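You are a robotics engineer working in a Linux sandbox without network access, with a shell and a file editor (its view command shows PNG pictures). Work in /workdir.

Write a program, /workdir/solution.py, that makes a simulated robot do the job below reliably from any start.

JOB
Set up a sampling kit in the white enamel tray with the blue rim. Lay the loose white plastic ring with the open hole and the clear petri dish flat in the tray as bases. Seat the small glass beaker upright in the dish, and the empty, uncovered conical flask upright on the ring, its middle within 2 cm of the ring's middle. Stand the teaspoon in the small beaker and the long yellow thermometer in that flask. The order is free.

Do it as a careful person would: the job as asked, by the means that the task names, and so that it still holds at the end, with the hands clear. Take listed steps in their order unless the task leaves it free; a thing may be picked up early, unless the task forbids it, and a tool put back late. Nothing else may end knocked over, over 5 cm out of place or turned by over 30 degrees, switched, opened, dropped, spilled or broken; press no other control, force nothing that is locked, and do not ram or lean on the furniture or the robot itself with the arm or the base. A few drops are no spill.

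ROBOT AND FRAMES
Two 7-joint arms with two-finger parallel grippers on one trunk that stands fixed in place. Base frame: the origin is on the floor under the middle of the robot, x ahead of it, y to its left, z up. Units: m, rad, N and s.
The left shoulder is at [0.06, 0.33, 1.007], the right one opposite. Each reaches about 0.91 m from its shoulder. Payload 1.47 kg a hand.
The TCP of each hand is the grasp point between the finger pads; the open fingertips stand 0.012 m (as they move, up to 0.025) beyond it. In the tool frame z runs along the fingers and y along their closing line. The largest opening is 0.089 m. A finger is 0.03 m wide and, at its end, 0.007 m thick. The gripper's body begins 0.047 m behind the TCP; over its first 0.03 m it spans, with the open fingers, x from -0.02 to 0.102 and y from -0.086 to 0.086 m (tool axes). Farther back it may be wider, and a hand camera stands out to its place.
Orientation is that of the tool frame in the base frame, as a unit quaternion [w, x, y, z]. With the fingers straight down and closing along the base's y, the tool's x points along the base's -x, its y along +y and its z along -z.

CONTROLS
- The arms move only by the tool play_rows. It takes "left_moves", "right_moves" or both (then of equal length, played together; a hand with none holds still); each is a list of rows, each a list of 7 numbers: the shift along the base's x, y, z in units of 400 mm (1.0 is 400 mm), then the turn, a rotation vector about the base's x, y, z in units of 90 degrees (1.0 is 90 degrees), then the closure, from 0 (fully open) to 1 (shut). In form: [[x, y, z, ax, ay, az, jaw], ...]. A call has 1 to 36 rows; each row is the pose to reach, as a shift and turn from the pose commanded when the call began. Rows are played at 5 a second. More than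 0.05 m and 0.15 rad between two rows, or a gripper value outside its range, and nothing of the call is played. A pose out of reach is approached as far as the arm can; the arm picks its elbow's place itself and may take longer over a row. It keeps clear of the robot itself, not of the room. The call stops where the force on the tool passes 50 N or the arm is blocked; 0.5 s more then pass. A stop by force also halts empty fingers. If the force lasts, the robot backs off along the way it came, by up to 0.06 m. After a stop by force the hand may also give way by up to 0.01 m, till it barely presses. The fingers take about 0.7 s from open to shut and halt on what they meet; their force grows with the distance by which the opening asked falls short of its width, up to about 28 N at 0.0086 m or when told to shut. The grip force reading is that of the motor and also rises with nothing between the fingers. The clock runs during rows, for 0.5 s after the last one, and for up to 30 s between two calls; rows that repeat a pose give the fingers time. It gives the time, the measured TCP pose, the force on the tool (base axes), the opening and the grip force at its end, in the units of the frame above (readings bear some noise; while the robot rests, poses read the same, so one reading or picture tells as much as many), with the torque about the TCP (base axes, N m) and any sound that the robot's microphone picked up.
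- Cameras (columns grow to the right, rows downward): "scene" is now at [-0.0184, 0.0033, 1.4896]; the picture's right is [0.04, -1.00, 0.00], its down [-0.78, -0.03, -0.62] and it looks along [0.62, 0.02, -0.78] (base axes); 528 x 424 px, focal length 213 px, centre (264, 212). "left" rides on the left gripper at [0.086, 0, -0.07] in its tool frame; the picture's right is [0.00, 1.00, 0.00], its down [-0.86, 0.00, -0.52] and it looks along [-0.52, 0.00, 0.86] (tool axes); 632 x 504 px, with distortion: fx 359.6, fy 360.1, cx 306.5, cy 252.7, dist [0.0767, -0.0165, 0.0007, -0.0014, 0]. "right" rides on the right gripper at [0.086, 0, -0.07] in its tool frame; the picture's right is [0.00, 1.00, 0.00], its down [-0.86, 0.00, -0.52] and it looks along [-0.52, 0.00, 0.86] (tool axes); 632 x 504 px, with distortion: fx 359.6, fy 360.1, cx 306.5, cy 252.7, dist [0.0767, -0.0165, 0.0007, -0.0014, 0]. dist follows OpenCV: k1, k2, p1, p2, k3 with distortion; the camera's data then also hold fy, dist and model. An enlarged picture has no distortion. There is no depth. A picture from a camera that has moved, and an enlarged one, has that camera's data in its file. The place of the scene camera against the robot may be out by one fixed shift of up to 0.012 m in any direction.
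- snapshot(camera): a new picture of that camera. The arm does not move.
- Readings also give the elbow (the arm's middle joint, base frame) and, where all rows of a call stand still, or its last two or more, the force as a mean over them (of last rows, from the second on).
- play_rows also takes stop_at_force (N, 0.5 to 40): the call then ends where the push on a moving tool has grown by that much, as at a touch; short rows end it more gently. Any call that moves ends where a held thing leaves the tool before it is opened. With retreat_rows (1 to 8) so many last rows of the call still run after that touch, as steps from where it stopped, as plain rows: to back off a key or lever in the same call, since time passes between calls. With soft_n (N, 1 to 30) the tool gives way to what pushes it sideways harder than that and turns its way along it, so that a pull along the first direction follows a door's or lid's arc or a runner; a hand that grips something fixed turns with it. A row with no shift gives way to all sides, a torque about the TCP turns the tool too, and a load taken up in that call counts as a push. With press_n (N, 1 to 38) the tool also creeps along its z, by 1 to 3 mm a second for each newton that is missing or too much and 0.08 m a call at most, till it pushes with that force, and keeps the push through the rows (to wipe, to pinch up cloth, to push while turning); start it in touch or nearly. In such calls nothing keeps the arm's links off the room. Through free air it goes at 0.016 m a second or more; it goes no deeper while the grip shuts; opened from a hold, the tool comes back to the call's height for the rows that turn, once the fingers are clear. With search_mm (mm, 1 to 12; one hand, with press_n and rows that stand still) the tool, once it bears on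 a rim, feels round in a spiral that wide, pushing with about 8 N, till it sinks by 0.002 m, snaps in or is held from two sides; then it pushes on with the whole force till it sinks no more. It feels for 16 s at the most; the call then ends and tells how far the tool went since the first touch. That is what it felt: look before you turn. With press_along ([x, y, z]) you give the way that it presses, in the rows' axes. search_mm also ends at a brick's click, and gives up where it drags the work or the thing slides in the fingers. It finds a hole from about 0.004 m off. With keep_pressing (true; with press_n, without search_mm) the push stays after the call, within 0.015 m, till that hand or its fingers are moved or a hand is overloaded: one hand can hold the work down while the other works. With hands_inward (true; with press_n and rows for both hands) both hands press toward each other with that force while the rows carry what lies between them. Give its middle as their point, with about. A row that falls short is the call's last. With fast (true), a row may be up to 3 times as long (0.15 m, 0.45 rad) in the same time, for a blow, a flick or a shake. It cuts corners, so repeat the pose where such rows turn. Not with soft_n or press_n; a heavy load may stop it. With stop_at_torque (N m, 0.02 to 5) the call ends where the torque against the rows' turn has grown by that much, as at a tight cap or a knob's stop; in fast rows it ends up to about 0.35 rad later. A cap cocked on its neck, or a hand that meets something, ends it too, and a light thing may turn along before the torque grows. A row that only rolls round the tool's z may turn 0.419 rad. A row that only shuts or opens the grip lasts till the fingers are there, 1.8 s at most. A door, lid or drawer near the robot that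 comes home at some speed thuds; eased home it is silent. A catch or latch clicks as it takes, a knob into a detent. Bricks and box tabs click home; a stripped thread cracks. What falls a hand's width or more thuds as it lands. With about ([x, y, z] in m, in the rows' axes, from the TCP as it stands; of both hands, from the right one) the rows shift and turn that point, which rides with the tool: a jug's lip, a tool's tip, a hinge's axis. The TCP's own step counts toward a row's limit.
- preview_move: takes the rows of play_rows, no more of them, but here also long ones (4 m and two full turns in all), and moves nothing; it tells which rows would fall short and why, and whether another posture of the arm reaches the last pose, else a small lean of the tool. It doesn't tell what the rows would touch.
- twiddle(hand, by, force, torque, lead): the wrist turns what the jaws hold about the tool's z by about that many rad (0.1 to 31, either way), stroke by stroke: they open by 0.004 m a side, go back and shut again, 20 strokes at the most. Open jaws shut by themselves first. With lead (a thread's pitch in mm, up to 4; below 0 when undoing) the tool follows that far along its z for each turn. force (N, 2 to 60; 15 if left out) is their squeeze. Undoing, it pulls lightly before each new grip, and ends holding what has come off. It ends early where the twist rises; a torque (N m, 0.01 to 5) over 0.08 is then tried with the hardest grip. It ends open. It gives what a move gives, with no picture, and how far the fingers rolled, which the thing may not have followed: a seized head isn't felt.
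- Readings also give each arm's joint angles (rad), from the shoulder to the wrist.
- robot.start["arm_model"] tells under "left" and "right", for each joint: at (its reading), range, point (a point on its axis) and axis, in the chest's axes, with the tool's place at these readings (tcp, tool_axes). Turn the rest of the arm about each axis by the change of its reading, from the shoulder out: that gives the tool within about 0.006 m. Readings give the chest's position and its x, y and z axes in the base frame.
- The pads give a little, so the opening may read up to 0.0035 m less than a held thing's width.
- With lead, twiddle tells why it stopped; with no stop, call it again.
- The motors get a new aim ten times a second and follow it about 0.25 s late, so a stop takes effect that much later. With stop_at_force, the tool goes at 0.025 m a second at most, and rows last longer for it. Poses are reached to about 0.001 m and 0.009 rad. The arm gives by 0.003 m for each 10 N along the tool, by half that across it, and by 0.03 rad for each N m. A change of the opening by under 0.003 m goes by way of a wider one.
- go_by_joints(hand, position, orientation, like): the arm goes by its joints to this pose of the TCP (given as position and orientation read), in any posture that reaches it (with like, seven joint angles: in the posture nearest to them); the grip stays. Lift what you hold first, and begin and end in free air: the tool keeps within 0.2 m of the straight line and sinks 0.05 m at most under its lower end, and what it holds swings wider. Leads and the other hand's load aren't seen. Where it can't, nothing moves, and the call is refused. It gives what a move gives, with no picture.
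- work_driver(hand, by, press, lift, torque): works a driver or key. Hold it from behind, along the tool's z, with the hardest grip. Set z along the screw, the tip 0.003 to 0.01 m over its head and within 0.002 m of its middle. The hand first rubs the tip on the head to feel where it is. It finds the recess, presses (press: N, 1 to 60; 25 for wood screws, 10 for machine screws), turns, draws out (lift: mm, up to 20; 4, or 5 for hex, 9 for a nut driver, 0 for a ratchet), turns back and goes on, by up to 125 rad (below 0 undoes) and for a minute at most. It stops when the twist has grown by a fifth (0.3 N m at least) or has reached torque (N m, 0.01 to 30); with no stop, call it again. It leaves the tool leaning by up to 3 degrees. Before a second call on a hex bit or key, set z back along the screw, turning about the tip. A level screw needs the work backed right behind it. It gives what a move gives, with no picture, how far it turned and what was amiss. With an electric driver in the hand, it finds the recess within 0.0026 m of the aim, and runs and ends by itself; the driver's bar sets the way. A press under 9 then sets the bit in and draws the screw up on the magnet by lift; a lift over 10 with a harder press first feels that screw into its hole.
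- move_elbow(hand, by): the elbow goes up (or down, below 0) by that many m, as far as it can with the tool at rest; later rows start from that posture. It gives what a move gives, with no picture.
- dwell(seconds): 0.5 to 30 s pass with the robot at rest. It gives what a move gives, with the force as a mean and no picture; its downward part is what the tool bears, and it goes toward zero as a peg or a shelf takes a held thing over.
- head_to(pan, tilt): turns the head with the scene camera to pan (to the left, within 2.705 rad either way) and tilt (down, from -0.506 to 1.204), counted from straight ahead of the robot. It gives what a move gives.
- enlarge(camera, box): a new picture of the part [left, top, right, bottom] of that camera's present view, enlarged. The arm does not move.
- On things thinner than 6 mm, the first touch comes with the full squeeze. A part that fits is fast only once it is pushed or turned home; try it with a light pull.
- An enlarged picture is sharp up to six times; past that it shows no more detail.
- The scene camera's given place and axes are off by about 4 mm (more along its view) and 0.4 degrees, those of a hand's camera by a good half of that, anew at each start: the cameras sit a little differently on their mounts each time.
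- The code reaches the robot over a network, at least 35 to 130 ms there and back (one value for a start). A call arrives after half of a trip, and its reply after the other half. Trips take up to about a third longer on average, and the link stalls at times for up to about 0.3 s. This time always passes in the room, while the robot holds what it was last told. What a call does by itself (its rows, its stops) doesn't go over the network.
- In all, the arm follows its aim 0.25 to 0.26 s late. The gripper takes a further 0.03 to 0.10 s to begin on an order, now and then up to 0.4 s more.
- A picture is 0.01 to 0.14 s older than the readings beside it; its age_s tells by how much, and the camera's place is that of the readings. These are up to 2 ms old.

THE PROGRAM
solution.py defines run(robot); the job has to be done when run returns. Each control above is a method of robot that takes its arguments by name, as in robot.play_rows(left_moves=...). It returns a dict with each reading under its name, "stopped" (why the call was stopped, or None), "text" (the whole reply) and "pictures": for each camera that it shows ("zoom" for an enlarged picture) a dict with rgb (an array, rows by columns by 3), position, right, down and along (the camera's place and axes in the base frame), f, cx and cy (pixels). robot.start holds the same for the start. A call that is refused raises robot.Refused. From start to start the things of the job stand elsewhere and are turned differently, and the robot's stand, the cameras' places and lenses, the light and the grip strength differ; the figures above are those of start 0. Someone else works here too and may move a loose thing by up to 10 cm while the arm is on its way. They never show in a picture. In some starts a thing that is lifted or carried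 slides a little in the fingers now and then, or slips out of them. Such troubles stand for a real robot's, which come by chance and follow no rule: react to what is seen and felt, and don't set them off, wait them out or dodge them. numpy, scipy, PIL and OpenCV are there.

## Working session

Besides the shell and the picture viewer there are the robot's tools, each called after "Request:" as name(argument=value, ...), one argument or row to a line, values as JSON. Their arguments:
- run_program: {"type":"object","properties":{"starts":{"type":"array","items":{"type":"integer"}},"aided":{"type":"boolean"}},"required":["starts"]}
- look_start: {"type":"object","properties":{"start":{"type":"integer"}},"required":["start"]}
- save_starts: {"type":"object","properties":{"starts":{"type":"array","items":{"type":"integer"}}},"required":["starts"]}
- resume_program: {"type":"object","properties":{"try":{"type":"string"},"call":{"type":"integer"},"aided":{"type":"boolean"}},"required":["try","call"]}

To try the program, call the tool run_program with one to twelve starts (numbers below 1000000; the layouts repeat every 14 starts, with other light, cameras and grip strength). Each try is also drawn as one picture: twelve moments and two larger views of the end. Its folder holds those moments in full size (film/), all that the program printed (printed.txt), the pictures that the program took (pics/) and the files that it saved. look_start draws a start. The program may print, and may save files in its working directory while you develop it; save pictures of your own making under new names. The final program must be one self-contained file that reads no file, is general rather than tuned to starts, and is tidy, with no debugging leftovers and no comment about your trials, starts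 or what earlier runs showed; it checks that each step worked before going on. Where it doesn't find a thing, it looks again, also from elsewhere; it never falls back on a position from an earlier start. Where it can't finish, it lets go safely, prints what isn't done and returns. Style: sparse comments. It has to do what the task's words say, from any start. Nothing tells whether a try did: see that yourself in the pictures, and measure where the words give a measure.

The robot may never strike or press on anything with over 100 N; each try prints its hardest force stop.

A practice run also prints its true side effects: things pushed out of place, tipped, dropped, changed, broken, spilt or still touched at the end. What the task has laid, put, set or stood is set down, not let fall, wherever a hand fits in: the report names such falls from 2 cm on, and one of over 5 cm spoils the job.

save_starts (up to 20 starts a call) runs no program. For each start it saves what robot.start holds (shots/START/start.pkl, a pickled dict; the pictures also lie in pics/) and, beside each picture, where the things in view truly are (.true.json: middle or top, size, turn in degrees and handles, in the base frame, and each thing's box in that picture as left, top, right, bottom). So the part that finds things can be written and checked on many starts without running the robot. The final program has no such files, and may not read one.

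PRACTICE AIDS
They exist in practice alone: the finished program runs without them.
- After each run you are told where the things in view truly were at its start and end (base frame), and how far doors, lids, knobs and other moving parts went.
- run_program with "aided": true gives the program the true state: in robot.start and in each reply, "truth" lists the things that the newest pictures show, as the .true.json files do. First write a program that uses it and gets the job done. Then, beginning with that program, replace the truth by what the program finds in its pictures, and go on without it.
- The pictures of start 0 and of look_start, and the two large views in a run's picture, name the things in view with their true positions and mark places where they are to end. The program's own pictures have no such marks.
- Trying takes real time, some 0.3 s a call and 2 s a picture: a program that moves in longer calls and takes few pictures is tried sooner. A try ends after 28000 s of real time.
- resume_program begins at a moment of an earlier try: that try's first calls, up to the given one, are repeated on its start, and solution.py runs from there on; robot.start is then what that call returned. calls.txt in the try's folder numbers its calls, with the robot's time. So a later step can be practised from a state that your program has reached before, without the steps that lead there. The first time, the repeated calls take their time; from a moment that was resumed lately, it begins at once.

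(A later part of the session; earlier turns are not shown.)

```bash
cd /workdir; python3 -c "
import cv2,numpy as np
for k,ss in enumerate([[1,2,3,4],[7,9,12,13]]):
    a=[cv2.imread(f'/workdir/shots/{s}/pics/000_right.png') for s in ss]
    cv2.imwrite(f'/workdir/pics/right{k}.png',np.vstack([np.hstack(a[:2]),np.hstack(a[2:])]))
"; python3 -c "
import pickle
for s in range(14):
    d=pickle.load(open(f'shots/{s}/start.pkl','rb'))
    print(s,d['left_position'],d['right_position'],d['left_orientation'],d['chest position'],d['head pan, tilt'],d['pictures']['scene']['f'],d['pictures']['left']['f'],d['pictures']['left']['dist'],d['pictures']['left']['rgb'].shape,d['pictures']['scene']['rgb'].shape)
"
```

```text
0 [0.2945, 0.1255, 1.2935] [0.2898, -0.1364, 1.2838] [0.0, 0.0, 1.0, 0.0] [-0.0, 0.0001, 1.0069] [0.038, 0.901] 213.4 359.6 [ 0.0767 -0.0165  0.0007 -0.0014  0.    ] (504, 632, 3) (424, 528, 3)
1 [0.3825, 0.0839, 1.2112] [0.2671, -0.1767, 1.3128] [0.0, 0.0, 1.0, 0.0] [-0.0001, -0.0001, 1.0069] [0.044, 0.862] 249.4 359.6 [ 0.0767 -0.0165  0.0007 -0.0014  0.    ] (504, 632, 3) (424, 528, 3)
2 [0.3107, 0.0781, 1.2808] [0.2917, -0.1328, 1.2759] [0.0, 0.0, 1.0, 0.0] [0.0002, -0.0001, 1.007] [0.148, 0.787] 245.4 359.6 [ 0.0767 -0.0165  0.0007 -0.0014  0.    ] (504, 632, 3) (424, 528, 3)
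3 [0.3803, 0.0931, 1.214] [0.3644, -0.1432, 1.2254] [0.0, 0.0, 1.0, 0.0] [0.0001, 0.0001, 1.0071] [-0.003, 0.693] 241.1 359.6 [ 0.0767 -0.0165  0.0007 -0.0014  0.    ] (504, 632, 3) (424, 528, 3)
4 [0.3843, 0.075, 1.2162] [0.2555, -0.1932, 1.2975] [0.0, 0.0, 1.0, 0.0] [-0.0003, 0.0001, 1.0072] [-0.009, 0.744] 238.3 359.6 [ 0.0767 -0.0165  0.0007 -0.0014  0.    ] (504, 632, 3) (424, 528, 3)
5 [0.3662, 0.1376, 1.2323] [0.2965, -0.1219, 1.2807] [0.001, 0.001, 1.0, 0.0] [0.0001, 0.0, 1.007] [0.059, 0.929] 226.0 359.6 [ 0.0767 -0.0165  0.0007 -0.0014  0.    ] (504, 632, 3) (424, 528, 3)
6 [0.2989, 0.1152, 1.2962] [0.2897, -0.1366, 1.3152] [0.0, 0.0, 1.0, 0.0] [-0.0001, -0.0001, 1.007] [0.091, 0.932] 215.1 359.6 [ 0.0767 -0.0165  0.0007 -0.0014  0.    ] (504, 632, 3) (424, 528, 3)
7 [0.3836, 0.0785, 1.1859] [0.267, -0.1772, 1.3005] [0.0, 0.0, 1.0, 0.0] [-0.0, 0.0001, 1.0069] [0.01, 0.707] 202.6 359.6 [ 0.0767 -0.0165  0.0007 -0.0014  0.    ] (504, 632, 3) (424, 528, 3)
8 [0.2945, 0.1259, 1.2924] [0.296, -0.1226, 1.2944] [0.0, 0.0, 1.0, 0.0] [0.0, -0.0, 1.0069] [0.171, 0.888] 218.5 359.6 [ 0.0767 -0.0165  0.0007 -0.0014  0.    ] (504, 632, 3) (424, 528, 3)
9 [0.3566, 0.1613, 1.259] [0.2896, -0.137, 1.3063] [0.0, 0.0, 1.0, 0.0] [-0.0, 0.0, 1.0072] [0.25, 0.984] 202.0 359.6 [ 0.0767 -0.0165  0.0007 -0.0014  0.    ] (504, 632, 3) (424, 528, 3)
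10 [0.3486, 0.1782, 1.249] [0.3657, -0.1401, 1.1858] [0.0, 0.0, 1.0, 0.0] [-0.0002, 0.0002, 1.007] [0.017, 0.81] 203.2 359.6 [ 0.0767 -0.0165  0.0007 -0.0014  0.    ] (504, 632, 3) (424, 528, 3)
11 [0.3078, 0.0895, 1.2838] [0.3464, -0.1827, 1.2596] [0.0, 0.0, 1.0, 0.0] [0.0001, 0.0, 1.007] [0.03, 0.892] 225.4 359.6 [ 0.0767 -0.0165  0.0007 -0.0014  0.    ] (504, 632, 3) (424, 528, 3)
12 [0.3487, 0.1781, 1.2223] [0.3664, -0.1383, 1.2275] [0.0, 0.001, 1.0, 0.0] [-0.0001, 0.0001, 1.007] [0.024, 0.92] 216.6 359.6 [ 0.0767 -0.0165  0.0007 -0.0014  0.    ] (504, 632, 3) (424, 528, 3)
13 [0.37, 0.1284, 1.2142] [0.3368, -0.1996, 1.2618] [0.0, 0.0, 1.0, 0.0] [0.0003, -0.0001, 1.007] [0.045, 0.909] 217.1 359.6 [ 0.0767 -0.0165  0.0007 -0.0014  0.    ] (504, 632, 3) (424, 528, 3)
```

View /workdir/pics/right0.png

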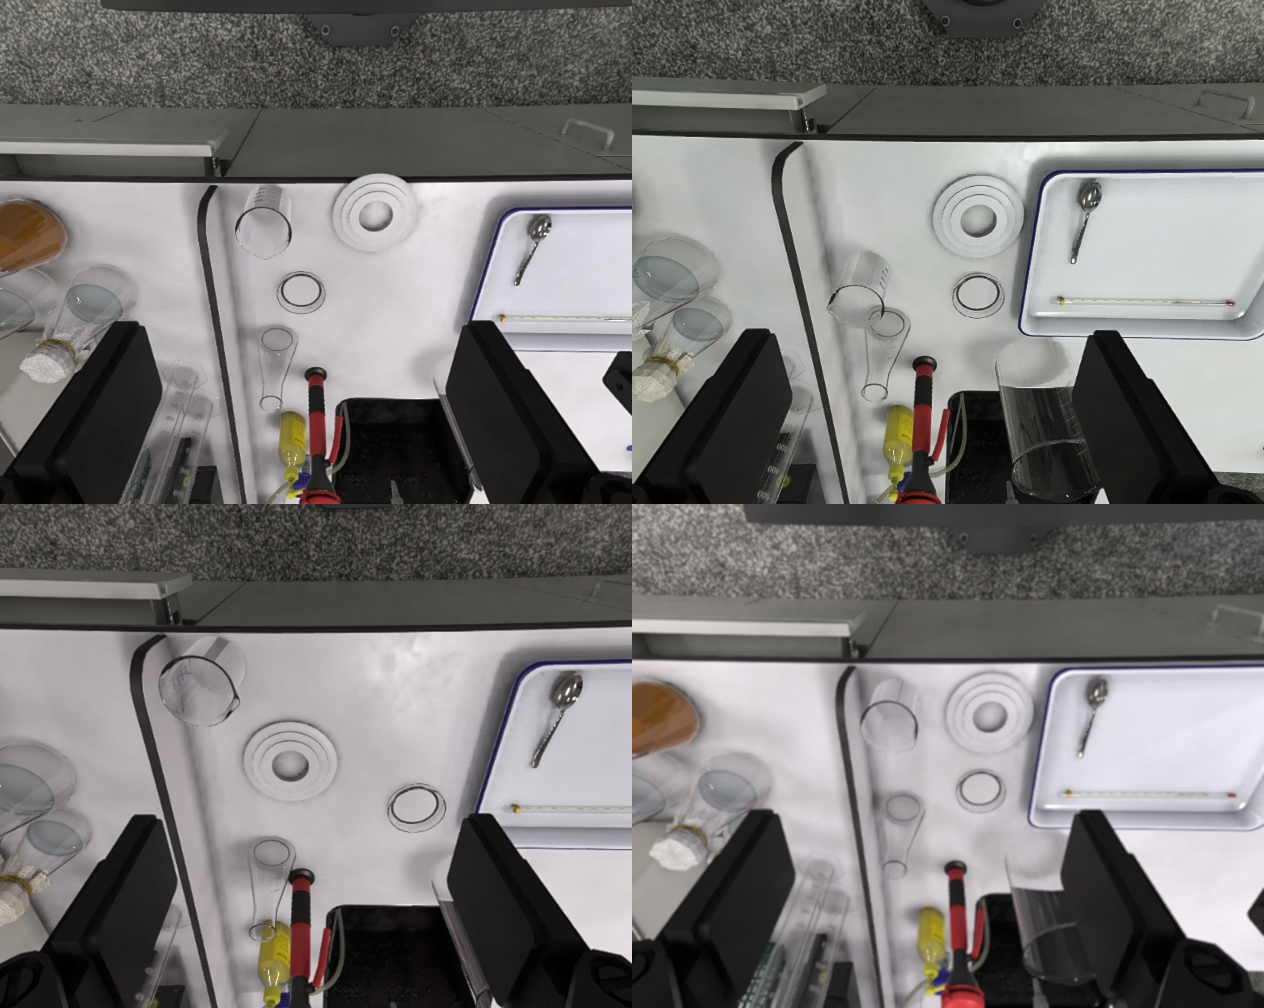

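```bash
mkdir -p /workdir/dev; cd /workdir; cat > dev/base.py <<'EOF'
import numpy as np, cv2, pickle, time
from scipy.spatial.transform import Rotation as Rot

def unit(v):
    v=np.asarray(v,float); return v/np.linalg.norm(v)
def rotv(v): return Rot.from_rotvec(v).as_matrix()
DOWN=np.diag([-1.,1.,-1.])
def tool(yaw=0,pitch=0,roll=0):
    # yaw about z; pitch>0: fingers lean forward (away from the camera side)
    return rotv([0,0,np.radians(yaw)])@rotv([0,-np.radians(pitch),0])@rotv([np.radians(roll),0,0])@DOWN
class Bot:
    def __init__(s,robot):
        s.r=robot; s.last=robot.start; s.jaw={'left':0.,'right':0.}; s.n=0
        s.truth={}
        s.note(robot.start)
    def note(s,res):
        if 'left_position' in res: s.last=res
        for t in res.get('truth',[]) or []:
            s.truth[t['name']]=t
        return res
    def pose(s,h):
        q=s.last[h+'_orientation']
        return np.array(s.last[h+'_position']),Rot.from_quat([q[1],q[2],q[3],q[0]]).as_matrix()
    def rows(s,h,p,R,jaw,step=0.045,turn=0.14):
        p0,R0=s.pose(h)
        d=np.asarray(p)-p0; w=Rot.from_matrix(R@R0.T).as_rotvec()
        n=int(max(1,np.ceil(np.linalg.norm(d)/step),np.ceil(np.linalg.norm(w)/turn)))
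        n=min(n,36)
        return [[*(d*(i/n)/0.4),*(w*(i/n)/(np.pi/2)),jaw] for i in range(1,n+1)]
    def go(s,h,p=None,R=None,jaw=None,step=0.045,hold=0,**kw):
        p0,R0=s.pose(h)
        if p is None:p=p0
        if R is None:R=R0
        if jaw is not None: s.jaw[h]=jaw
        rows=s.rows(h,p,R,s.jaw[h],step)
        rows=(rows+[rows[-1]]*hold)[:36]
        t=time.time()
        res=s.note(s.r.play_rows(**{h+'_moves':[[float(x) for x in r] for r in rows]},**kw))
        p1,R1=s.pose(h)
        print('go',h,np.round(p,4),'err',np.round(p1-p,4),round(np.linalg.norm(Rot.from_matrix(R@R1.T).as_rotvec()),3),'stop',res['stopped'],'F',res[h+'_force'],'open',res[h+'_opening'],res[h+'_gripper_force'],list(res.get('pictures',{})),'%.1fs'%(time.time()-t))
        return res
    def snap(s,c,name=None):
        res=s.note(s.r.snapshot(camera=c)); pic=res['pictures'][c]
        if name: s.save(pic,name)
        return pic
    def zoom(s,c,box,name=None):
        res=s.note(s.r.enlarge(camera=c,box=[float(b) for b in box])); pic=res['pictures']['zoom']
        if name: s.save(pic,name)
        return pic
    def save(s,pic,name):
        pickle.dump(dict(pic=pic,truth=dict(s.truth),read={k:v for k,v in s.last.items() if k!='pictures'}),open(name+'.pkl','wb'))
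EOF
cat dev/base.py > solution.py; cat >> solution.py <<'EOF'
def run(robot):
    b=Bot(robot)
    print(robot.start.get('truth'))
    T=b.truth
    r=b.go('left',[0.35,0.45,1.25],tool())
    print(r['text']); print(r.keys())
    ring=np.array(T['bath ring']['centre']); dish=np.array(T['petri dish']['centre']); bk=np.array(T['small beaker']['centre']); fl=np.array(T['conical flask']['centre'])
    b.go('right',[ring[0],ring[1],1.1],tool(0,-20))
    b.go('right',[ring[0]+0.03,ring[1],0.97],tool(0,-20)); b.snap('right','ring_top')
    b.go('right',[ring[0]-0.02,ring[1],0.93],tool(0,0)); b.snap('right','ring_obl')
    b.go('right',[ring[0]-0.09,ring[1],0.91],tool(0,40)); b.snap('right','ring_side')
    b.go('right',[ring[0],ring[1],1.0],tool(0,0))
    b.go('right',[dish[0]-0.02,dish[1],0.93],tool(0,0)); b.snap('right','dish_obl')
    b.go('right',[dish[0]-0.09,dish[1],0.91],tool(0,40)); b.snap('right','dish_side')
    b.go('right',[dish[0]-0.05,dish[1],1.05],tool(0,0))
    b.go('right',[bk[0]-0.03,bk[1],1.02],tool(0,0)); b.snap('right','bk_obl')
    b.go('right',[fl[0]-0.1,fl[1],1.05],tool(0,20)); b.snap('right','fl_obl')
    b.go('right',[0.45,-0.1,1.1],tool(0,0))
    sp=np.array(T['teaspoon']['centre']); th=np.array(T['lab thermometer']['centre'])
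    b.go('right',[0.35,-0.2,1.2],tool(0,0))
    b.go('left',[sp[0],sp[1],1.1],tool(0,0))
    b.go('left',[sp[0],sp[1],0.94],tool(0,0)); b.snap('left','sp_obl')
    b.go('left',[th[0]-0.05,th[1],1.0],tool(0,0)); b.snap('left','th_obl')
    b.go('left',[0.4,0.2,1.15],tool(0,0))
    b.go('right',[0.4,-0.05,1.12],tool(90,60)); b.snap('right','grip_side')
    r=robot.enlarge(camera='scene',box=[240,140,340,240]); print(r['text']); print({k:(v if k!='rgb' else v.shape) for k,v in r['pictures']['zoom'].items()})
    r=robot.preview_move(right_moves=[[2,0,0,0,0,0,0]]); print(r)
EOF
```

```text
(no output)
```

Request:
run_program(
  starts=[0],
  aided=true,
)

```text
start 0: the program ran to its end; ended at 34 s after 30 calls; force stops 0; side effects: none; picture: runs/003_start0/film.png
truly, at the start (base frame, m): bath ring middle [0.44, -0.015, 0.856], turned -180.0 degrees; enamel tray top [0.501, 0.26, 0.853], turned -180.0 degrees; petri dish middle [0.575, -0.007, 0.857], turned -166.0 degrees; small beaker middle [0.444, -0.201, 0.898], turned 83.0 degrees; conical flask middle [0.688, -0.168, 0.922], turned -115.0 degrees; teaspoon middle [0.448, 0.14, 0.861], turned -180.0 degrees; lab thermometer middle [0.59, 0.265, 0.859], turned -90.0 degrees
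truly, at the end (base frame, m): bath ring middle [0.44, -0.015, 0.856], turned -180.0 degrees; enamel tray top [0.501, 0.26, 0.853], turned -180.0 degrees; petri dish middle [0.575, -0.007, 0.857], turned -166.0 degrees; small beaker middle [0.444, -0.201, 0.898], turned 83.0 degrees; conical flask middle [0.688, -0.168, 0.922], turned -115.0 degrees; teaspoon middle [0.448, 0.14, 0.861], turned -180.0 degrees; lab thermometer middle [0.59, 0.265, 0.859], turned -90.0 degrees; enamel tray middle [0.501, 0.26, 0.868], turned -180.0 degrees; eyewash lever middle [0.738, -0.123, 1.002], turned to 0.0 degrees (shut 0.0, open 16.0); eyewash dust cap middle [0.757, -0.155, 1.102], turned to -0.0 degrees (shut 0.0, open 110.0); large beaker middle [0.75, 0.108, 0.95], turned -168.0 degrees
truly, parts that move: eyewash lever turns from 0 (shut) to 16 (open) degrees: 0 at the start, 0 to 0 on the way, 0 at the end; eyewash dust cap turns from 0 (shut) to 110 (open) degrees: -0 at the start, -0 to -0 on the way, -0 at the end; soap pump slides from 0 (shut) to 13 (open) mm: -0 at the start, -0 to -0 on the way, -0 at the end; right tap knob turns from 0 (shut) to 120 (open) degrees: 0 at the start, 0 to 0 on the way, 0 at the end
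utside); the commanded pose is now the measured one F [0.3, 0.6, 0.1] open 0.0886 0.1 [] 4.0s
4.24 times; it has an f, cx and cy of its own
{'position': array([-0.0184,  0.0033,  1.4896]), 'right': array([ 0.0389, -0.9992,  0.    ]), 'down': array([-0.7833, -0.0305, -0.6209]), 'along': array([ 0.6204,  0.0241, -0.7839]), 'f': 904.9, 'cx': 153.8, 'cy': 305.3, 'age_s': 0.019, 'rgb': (424, 528, 3)}
{'stopped': None, 'text': 'right hand would fall short: row 1 (row 1: joint 2, 7 at its end (1 is at the shoulder); short by 0.76 m and 0.0 rad; no clear posture reaches the last pose from here)', 'right hand would fall short': 'row 1 (row 1: joint 2, 7 at its end (1 is at the shoulder); short by 0.76 m and 0.0 rad; no clear posture reaches the last pose from here)', 'truth': [{'name': 'bath ring', 'centre': [0.44, -0.015, 0.856], 'size': [0.138, 0.138, 0.013], 'yaw': -180.0, 'tilt': 0, 'foot_top_z': [0.85, 0.863]}, {'name': 'enamel tray', 'top': [0.501, 0.26, 0.853], 'size': [0.22, 0.32], 'yaw': -180.0}, {'name': 'petri dish', 'centre': [0.575, -0.007, 0.857], 'size': [0.088, 0.088, 0.014], 'yaw': -166.0, 'tilt': 0, 'foot_top_z': [0.85, 0.864]}, {'name': 'small beaker', 'centre': [0.444, -0.201, 0.898], 'size': [0.077, 0.075, 0.096], 'yaw': 83.0, 'tilt': 0, 'foot_top_z': [0.85, 0.946]}, {'name': 'conical flask', 'centre': [0.688, -0.168, 0.922], 'size': [0.084, 0.084, 0.145], 'yaw': -115.0, 'tilt': 0, 'foot_top_z': [0.85, 0.995]}, {'name': 'teaspoon', 'centre': [0.448, 0.14, 0.861], 'size': [0.14, 0.029, 0.014], 'yaw': -180.0, 'tilt': 0, 'foot_top_z': [0.854, 0.868], 'handles': [[0.468, 0.14, 0.861]]}, {'name': 'lab thermometer', 'centre': [0.59, 0.265, 0.859], 'size': [0.3, 0.011, 0.011], 'yaw': -90.0, 'tilt': 0, 'foot_top_z': [0.854, 0.865]}, {'name': 'enamel tray', 'centre':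 [0.501, 0.26, 0.868], 'size': [0.28, 0.388, 0.036], 'yaw': -180.0, 'tilt': 0, 'foot_top_z': [0.85, 0.886]}, {'name': 'eyewash lever', 'centre': [0.738, -0.123, 1.002], 'handles': [[0.736, -0.119, 0.985]], 'moves': 'turns', 'axis': [-0.86, -0.5, 0.0], 'pivot': [0.744, -0.134, 1.036], 'now': 0.0, 'shut_open': [0.0, 16.0]}, {'name': 'eyewash dust cap', 'centre': [0.757, -0.155, 1.102], 'handles': [[0.786, -0.131, 1.1]], 'moves': 'turns', 'axis': [0.63, -0.78, 0.0], 'pivot': [0.727, -0.179, 1.1], 'now': -0.0, 'shut_open': [0.0, 110.0]}, {'name': 'large beaker', 'centre': [0.75, 0.108, 0.95], 'size': [0.148, 0.144, 0.199], 'yaw': -168.0, 'tilt': 0, 'foot_top_z': [0.85, 1.049]}], 'pictures': {}}
```

```bash
cd /workdir/runs/003_start0; ls . pics; cut -c1-330 printed.txt | head -60; cat calls.txt | cut -c1-200 | head
```

```text
.:
bk_obl.pkl
calls.txt
dish_obl.pkl
dish_side.pkl
film
film.png
fl_obl.pkl
grip_side.pkl
pics
printed.txt
ring_obl.pkl
ring_side.pkl
ring_top.pkl
solution.py
sp_obl.pkl
th_obl.pkl

pics:
000_left.json
000_left.png
000_right.json
000_right.png
000_scene.json
000_scene.png
005_right.json
005_right.png
007_right.json
007_right.png
009_right.json
009_right.png
013_right.json
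013_right.png
015_right.json
015_right.png
019_right.json
019_right.png
021_right.json
021_right.png
027_left.json
027_left.png
029_left.json
029_left.png
033_right.json
033_right.png
034_zoom.json
034_zoom.png
[{'name': 'bath ring', 'centre': [0.44, -0.015, 0.856], 'size': [0.138, 0.138, 0.013], 'yaw': -180.0, 'tilt': 0, 'foot_top_z': [0.85, 0.863]}, {'name': 'enamel tray', 'top': [0.501, 0.26, 0.853], 'size': [0.22, 0.32], 'yaw': -180.0}, {'name': 'petri dish', 'centre': [0.575, -0.007, 0.857], 'size': [0.088, 0.088, 0.014], 'yaw': -
go left [0.35 0.45 1.25] err [ 0.0002 -0.0015  0.0003] 0.005 stop None F [-0.5, -0.3, 0.5] open 0.0888 0.1 [] 2.8s
time_s: 2.2
left_position: [0.3502, 0.4485, 1.2503]
left_orientation: [-0.001, 0.001, 1.0, -0.002]
left_force: [-0.5, -0.3, 0.5]
left_ft_torque: [0.06, 0.01, -0.01]
left_opening: 0.0888
left_gripper_force: 0.1
left_joint angles: [1.023, -0.653, -0.707, 1.513, -0.471, 2.103, -2.969]
left_elbow: [0.0144, 0.4756, 1.2648]
right_position: [0.2899, -0.1368, 1.2838]
right_orientation: [0.0, 0.0, 1.0, 0.0]
right_force: [-0.5, -0.6, 0.3]
right_ft_torque: [0.02, 0.0, -0.01]
right_opening: 0.0886
right_gripper_force: 0.0
right_joint angles: [0.833, -0.321, -0.086, 1.403, -0.031, 2.059, -2.405]
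right_elbow: [0.0366, -0.3642, 1.3015]
left joints allow a turn about the tool's z of: [0.698, -6.283]
chest position: [-0.0, -0.0002, 1.0069]
chest axes: [[1.0, -0.0001, 0.0], [0.0001, 1.0, 0.0003], [0.0, -0.0003, 1.0]]
head pan, tilt: [0.038, 0.901]
dict_keys(['stopped', 'text', 'time_s', 'left_position', 'left_orientation', 'left_force', 'left_ft_torque', 'left_opening', 'left_gripper_force', 'left_joint angles', 'left_elbow', 'right_position', 'right_orientation', 'right_force', 'right_ft_torque', 'right_opening', 'right_gripper_force', 'right_joint angles', 'right_elbow'
go right [ 0.44  -0.015  1.1  ] err [-0.0021  0.0011  0.0005] 0.005 stop None F [-0.2, 0.0, 0.1] open 0.0886 0.1 [] 2.6s
go right [ 0.47  -0.015  0.97 ] err [ 0.0007 -0.0004 -0.0011] 0.004 stop None F [-0.5, -0.8, -0.5] open 0.0886 0.0 [] 1.7s
go right [ 0.42  -0.015  0.93 ] err [ 0.0016 -0.0007  0.0021] 0.006 stop None F [0.4, -0.7, -0.9] open 0.0886 0.0 [] 1.5s
go right [ 0.35  -0.015  0.91 ] err [-0.0003 -0.0018 -0.0013] 0.006 stop None F [-0.7, 0.1, -0.4] open 0.0886 0.1 [] 2.4s
go right [ 0.44  -0.015  1.   ] err [-0.0006  0.0019  0.    ] 0.002 stop None F [-1.2, -0.3, 1.0] open 0.0886 0.1 [] 2.0s
go right [ 0.555 -0.007  0.93 ] err [-0.0002 -0.0006 -0.0012] 0.003 stop None F [0.4, 0.7, -1.0] open 0.0886 0.1 [] 2.0s
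go right [ 0.485 -0.007  0.91 ] err [0.0005 0.0004 0.0011] 0.002 stop None F [-0.3, 0.4, -0.1] open 0.0886 0.0 [] 1.9s
go right [ 0.525 -0.007  1.05 ] err [-0.0006  0.0008 -0.0006] 0.007 stop None F [-0.9, 0.3, -0.7] open 0.0886 0.0 [] 2.0s
go right [ 0.414 -0.201  1.02 ] err [ 0.0001 -0.0001  0.0012] 0.005 stop None F [1.1, -0.4, -0.3] open 0.0886 0.1 [] 1.7s
go right [ 0.588 -0.168  1.05 ] err [ 0.0012 -0.0016 -0.0007] 0.01 stop None F [-0.4, 0.0, 0.4] open 0.0886 0.1 [] 1.5s
go right [ 0.45 -0.1   1.1 ] err [-0.0001  0.0011 -0.0017] 0.007 stop None F [0.2, 0.0, 1.5] open 0.0886 0.0 [] 1.6s
go right [ 0.35 -0.2   1.2 ] err [-0.0002 -0.0012  0.0011] 0.01 stop None F [0.9, 0.0, -0.6] open 0.0886 0.1 [] 1.6s
go left [0.448 0.14  1.1  ] err [ 0.0007  0.003  -0.0002] 0.005 stop None F [0.4, 0.4, 0.5] open 0.0888 0.1 [] 2.3s
go left [0.448 0.14  0.94 ] err [ 0.0015 -0.0015 -0.0006] 0.003 stop None F [0.8, 0.4, -0.3] open 0.0888 0.2 [] 2.0s
go left [0.54  0.265 1.   ] err [0.0007 0.001  0.0013] 0.007 stop None F [0.0, -0.8, 0.3] open 0.0888 0.0 [] 1.4s
go left [0.4  0.2  1.15] err [-0.0009 -0.001  -0.0014] 0.006 stop None F [-0.7, -0.1, -0.2] open 0.0888 0.0 [] 1.6s
go right [ 0.4  -0.05  1.12] err [-0.0148 -0.011   0.0197] 0.167 stop stopped in row 14 (right hand): the arm was blocked (forearm on something outside); the commanded pose is now the measured one F [0.3, 0.6, 0.1] open 0.0886 0.1 [] 4.0s
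4.24 times; it has an f, cx and cy of its own
{'position': array([-0.0184,  0.0033,  1.4896]), 'right': array([ 0.0389, -0.9992,  0.    ]), 'down': array([-0.7833, -0.0305, -0.6209]), 'along': array([ 0.6204,  0.0241, -0.7839]), 'f': 904.9, 'cx': 153.8, 'cy': 305.3, 'age_s': 0.019, 'rgb': (424, 528, 3)}
{'stopped': None, 'text': 'right hand would fall short: row 1 (row 1: joint 2, 7 at its end (1 is at the shoulder); short by 0.76 m and 0.0 rad; no clear posture reaches the last pose from here)', 'right hand would fall short': 'row 1 (row 1: joint 2, 7 at its end (1 is at the shoulder); short by 0.76 m and 0.0 rad; no clear pos
1 2.2 s play_rows
2 4.7 s play_rows
3 6.0 s play_rows
4 6.1 s snapshot
5 7.2 s play_rows
6 7.3 s snapshot
7 9.8 s play_rows
8 9.8 s snapshot
9 11.7 s play_rows
10 13.2 s play_rows
```

View /workdir/runs/003_start0/film.png

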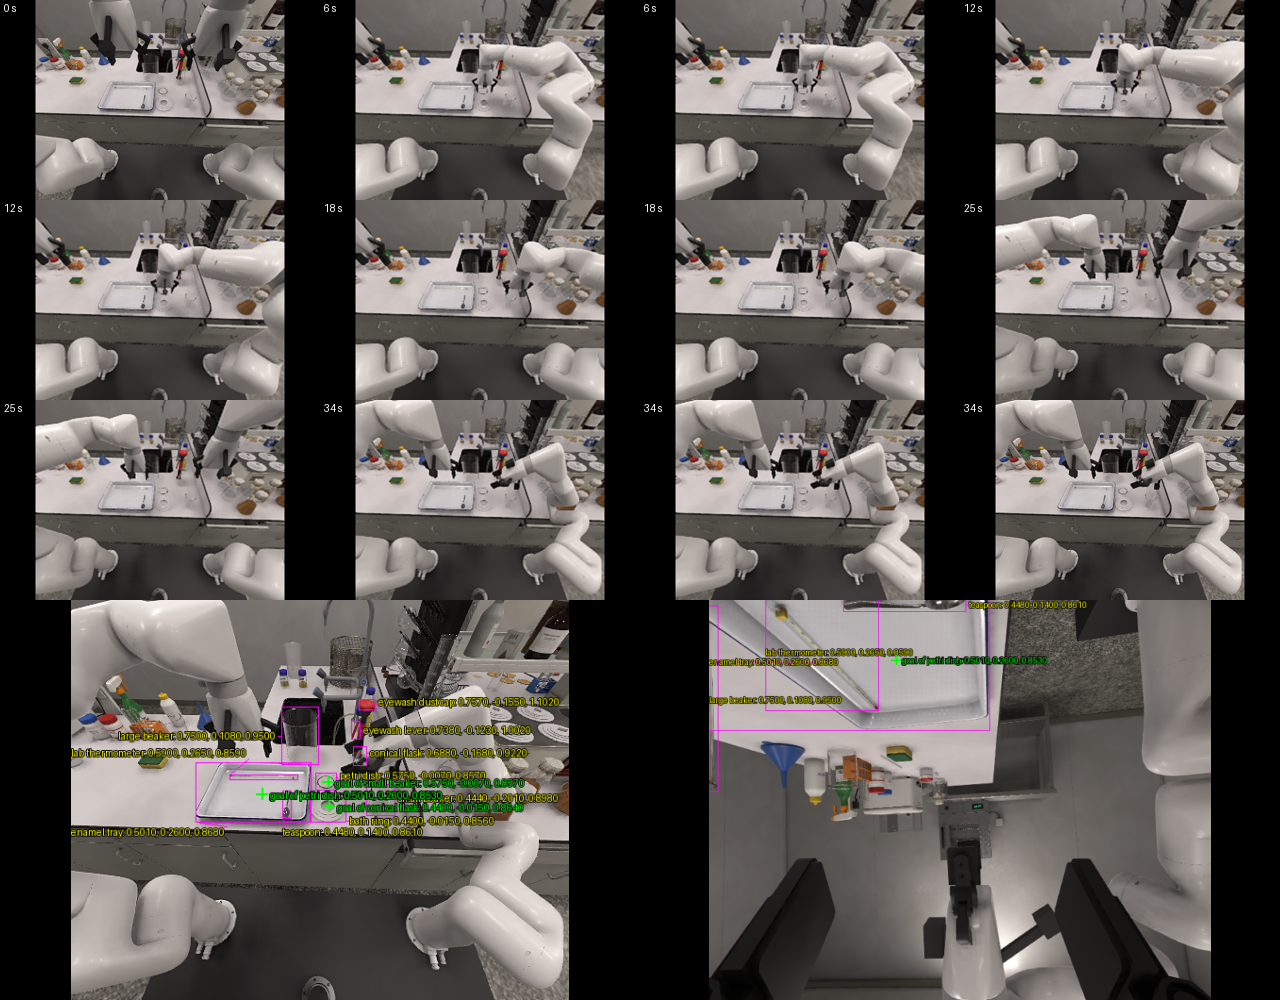

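```bash
cd /workdir; cat > dev/mont.py <<'EOF'
import sys,cv2,numpy as np
def mont(ims,cols,out,scale=1.0):
    ims=[cv2.imread(i) if isinstance(i,str) else i for i in ims]
    h=max(i.shape[0] for i in ims); w=max(i.shape[1] for i in ims)
    ims=[cv2.copyMakeBorder(i,0,h-i.shape[0],0,w-i.shape[1],cv2.BORDER_CONSTANT) for i in ims]
    while len(ims)%cols: ims.append(np.zeros_like(ims[0]))
    m=np.vstack([np.hstack(ims[k:k+cols]) for k in range(0,len(ims),cols)])
    if scale!=1: m=cv2.resize(m,None,fx=scale,fy=scale,interpolation=cv2.INTER_AREA)
    cv2.imwrite(out,m)
if __name__=='__main__':
    mont(sys.argv[4:],int(sys.argv[1]),sys.argv[3],float(sys.argv[2]))
EOF
P=runs/003_start0/pics; python3 dev/mont.py 3 1 pics/m.png $P/005_right.png $P/007_right.png $P/009_right.png $P/013_right.png $P/015_right.png $P/019_right.png; python3 dev/mont.py 3 1 pics/m2.png $P/021_right.png $P/027_left.png $P/029_left.png $P/033_right.png $P/034_zoom.png; python3 -c "
import pickle
d=pickle.load(open('runs/003_start0/grip_side.pkl','rb'));print(d['read']['text'])"
```

```text
time_s: 33.6
left_position: [0.3996, 0.1991, 1.1485]
left_orientation: [0.001, -0.004, 1.0, 0.001]
left_force: [-0.1, 0.1, 0.1]
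left_ft_torque: [0.01, 0.01, 0.01]
left_opening: 0.0888
left_gripper_force: 0.1
left_joint angles: [1.197, -0.45, -0.597, 1.859, -0.251, 1.66, -2.51]
left_elbow: [0.0519, 0.4247, 1.2886]
right_position: [0.3852, -0.061, 1.1397]
right_orientation: [0.329, -0.575, 0.676, 0.323]
right_force: [0.3, 0.6, 0.1]
right_ft_torque: [0.03, 0.02, -0.01]
right_opening: 0.0886
right_gripper_force: 0.1
right_joint angles: [2.293, -1.864, -0.761, 2.33, -1.216, 1.391, -3.046]
right_elbow: [0.2785, -0.5222, 0.9589]
right hand out of reach, approached as far as the arm can: row 14 (row 14: joint 2, 7 at its end (1 is at the shoulder); short by 0.013 m and 0.14 rad)
right joints allow a turn about the tool's z of: [6.283, 0.0]
the right forearm leant on something, up to 78 N
chest position: [0.0001, 0.0001, 1.0069]
chest axes: [[1.0, 0.0, -0.0001], [0.0, 1.0, 0.0], [0.0001, 0.0, 1.0]]
head pan, tilt: [0.038, 0.901]
hardest press of base, trunk or arm so far: 36 N
stops so far: 1
stopped in row 14 (right hand): the arm was blocked (forearm on something outside); the commanded pose is now the measured one
```

View /workdir/pics/m.png

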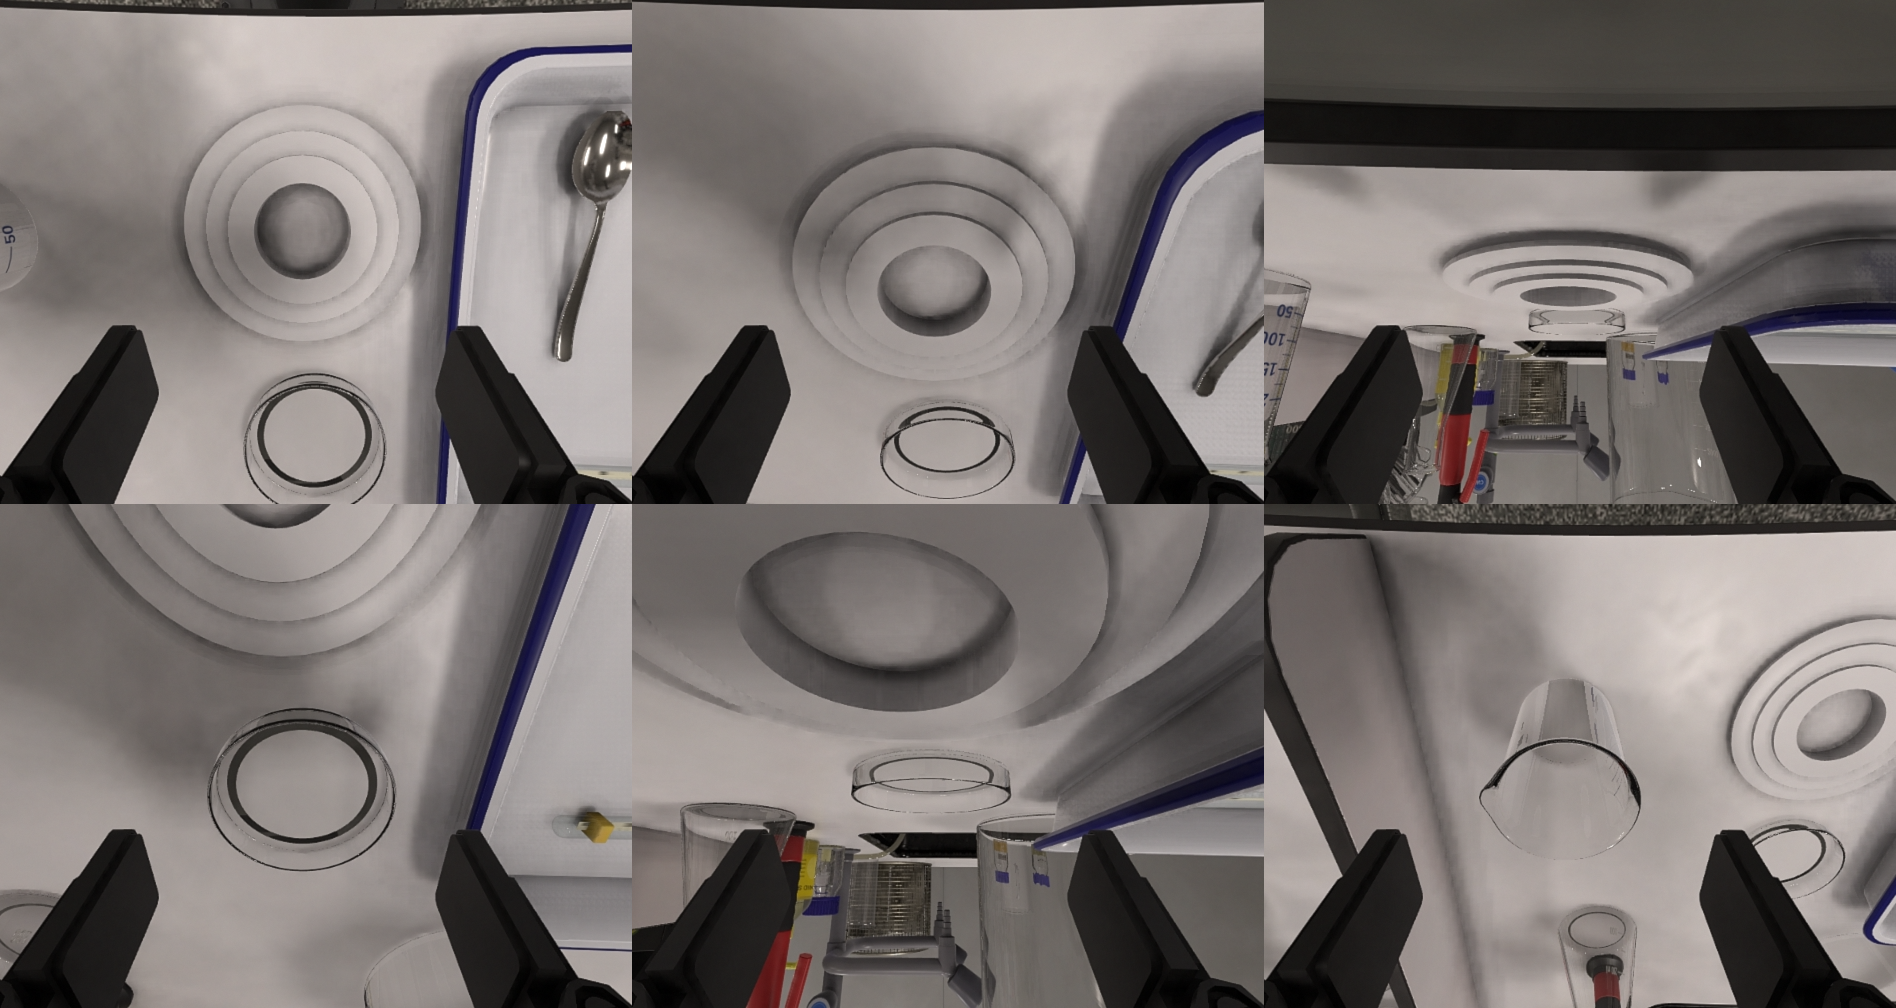

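View /workdir/pics/m2.png

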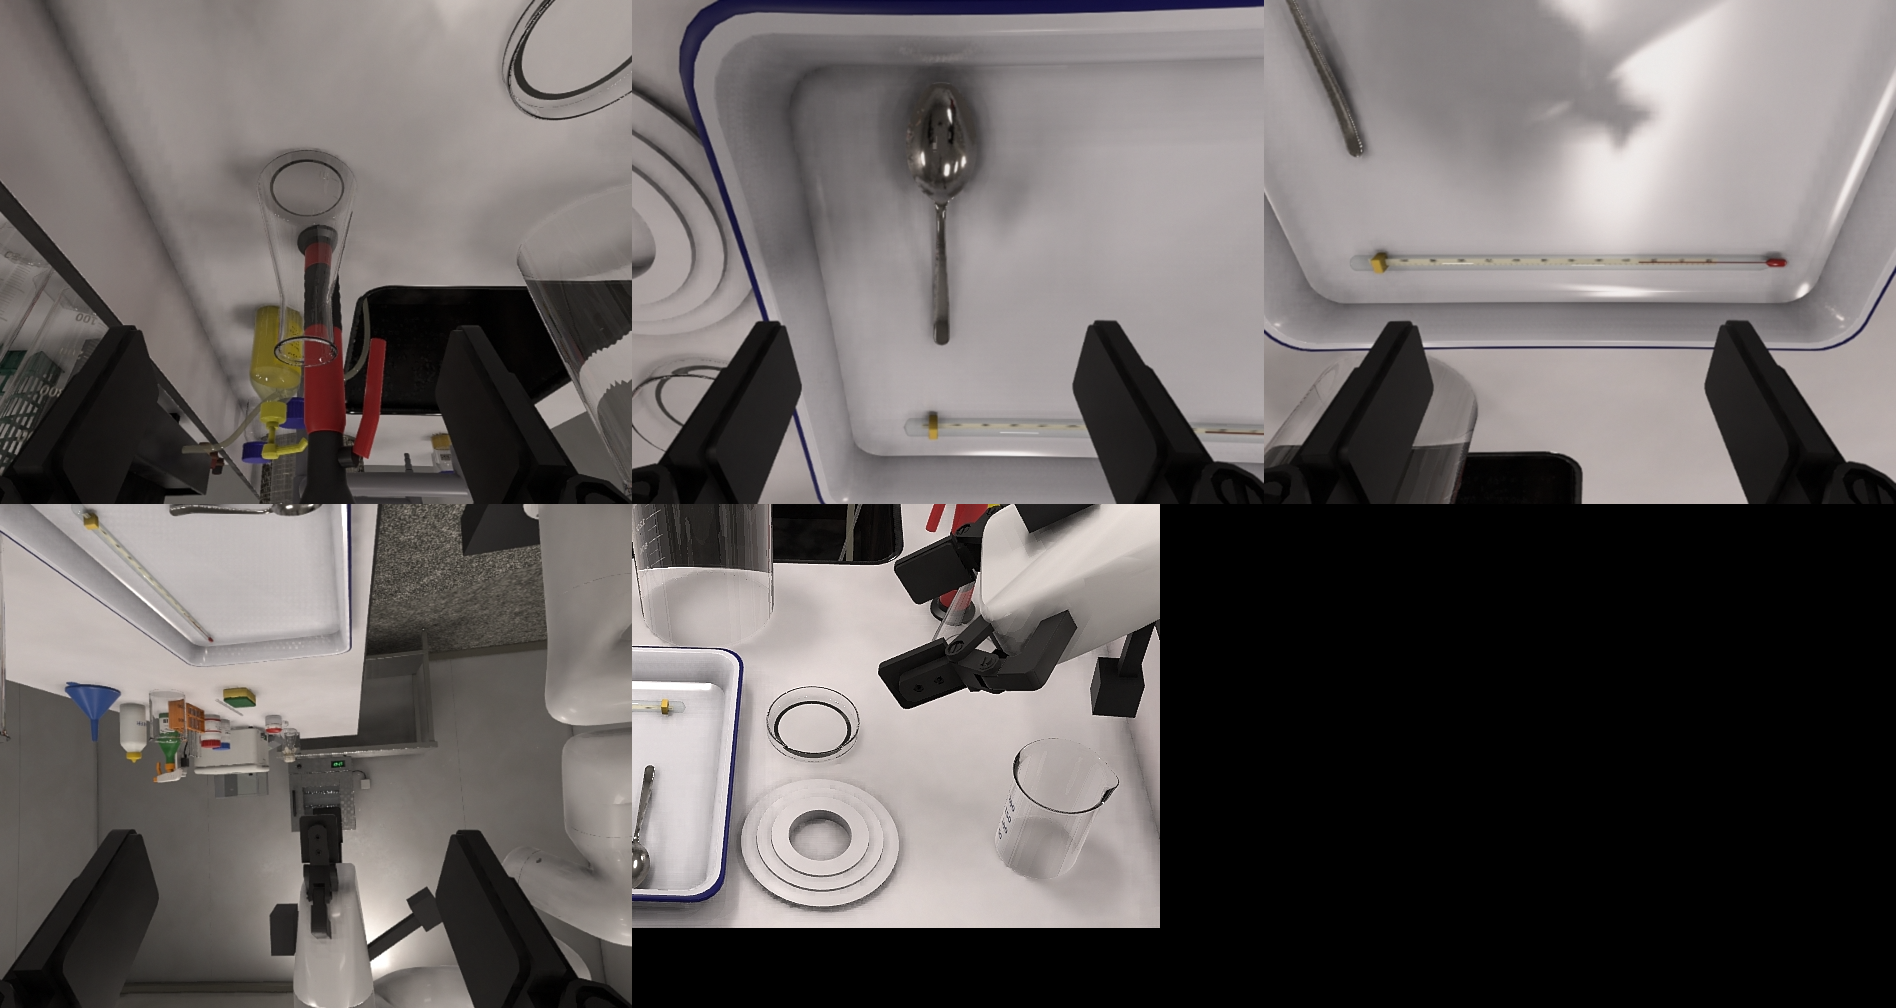

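```bash
cd /workdir; cat >> dev/base.py <<'EOF'

def frame(psi,t=0):
    p,t=np.radians(psi),np.radians(t)
    z=np.array([np.sin(t)*np.cos(p),np.sin(t)*np.sin(p),-np.cos(t)])
    x=np.array([np.cos(t)*np.cos(p),np.cos(t)*np.sin(p),np.sin(t)])
    return np.column_stack([x,np.cross(z,x),z])
CAM=np.array([0.086,0,-0.07])
def view(target,psi,t,dist):
    R=frame(psi,t); along=R@np.array([-0.5185,0,0.8551])
    return np.asarray(target)-along*dist-R@CAM,R
EOF
cat dev/base.py > solution.py; cat >> solution.py <<'EOF'
def run(robot):
    b=Bot(robot)
    T=b.truth
    def J(h): print('   ',b.last[h+'_joint angles'],b.last[h+'_elbow'])
    b.go('left',[0.36,0.27,1.24],frame(-150)); J('left')
    b.go('right',[0.36,-0.27,1.24],frame(150)); J('right')
    b.go('left',[0.38,0.42,1.2],frame(0,30)); J('left')
    b.go('right',[0.38,-0.36,1.22],frame(0,30)); J('right')
    b.snap('scene','scene')
    b.go('right',*view([0.55,-0.15,0.85],10,36,0.44)); J('right'); b.snap('right','r1')
    b.go('right',*view([0.6,-0.1,0.85],30,50,0.42)); J('right'); b.snap('right','r2')
    b.go('right',[0.38,-0.36,1.22],frame(0,30))
    b.go('left',*view([0.52,0.25,0.85],0,36,0.42)); J('left'); b.snap('left','l1')
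    b.go('left',*view([0.58,-0.1,0.85],-50,55,0.42)); J('left'); b.snap('left','l2')
    C=lambda n:np.array([*T[n]['centre'][:2],0.85])
    b.go('left',*view(C('small beaker')+[0,0,0.07],-60,45,0.22)); J('left'); b.snap('left','bk1')
    b.go('left',*view(C('small beaker')+[0,0,0.07],-60,75,0.24)); J('left'); b.snap('left','bk2')
    b.go('left',*view(C('petri dish'),-50,45,0.3)); J('left'); b.snap('left','dish1')
    b.go('left',*view(C('teaspoon'),0,31,0.22)); J('left'); b.snap('left','sp1')
    b.go('left',*view(C('teaspoon'),-90,60,0.22)); J('left'); b.snap('left','sp2')
    b.go('left',*view(C('lab thermometer'),0,45,0.26)); J('left'); b.snap('left','th1')
    b.go('left',[0.38,0.42,1.2],frame(0,30))
    b.go('right',*view(C('bath ring'),40,31,0.28)); J('right'); b.snap('right','ring1')
    b.go('right',*view(C('conical flask')+[0,0,0.1],10,60,0.26)); J('right'); b.snap('right','fl1')
    b.go('right',*view(C('conical flask')+[0,0,0.08],10,85,0.28)); J('right'); b.snap('right','fl2')
    b.go('right',[0.38,-0.36,1.22],frame(0,30))
    if abs(T['small beaker']['centre'][0]-0.444)<0.001:
        for j in [0.2,0.4,0.6,0.8,0.9,1.0,0.5,0.0]:
            b.go('right',jaw=j)
EOF
```

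```text
(no output)
```

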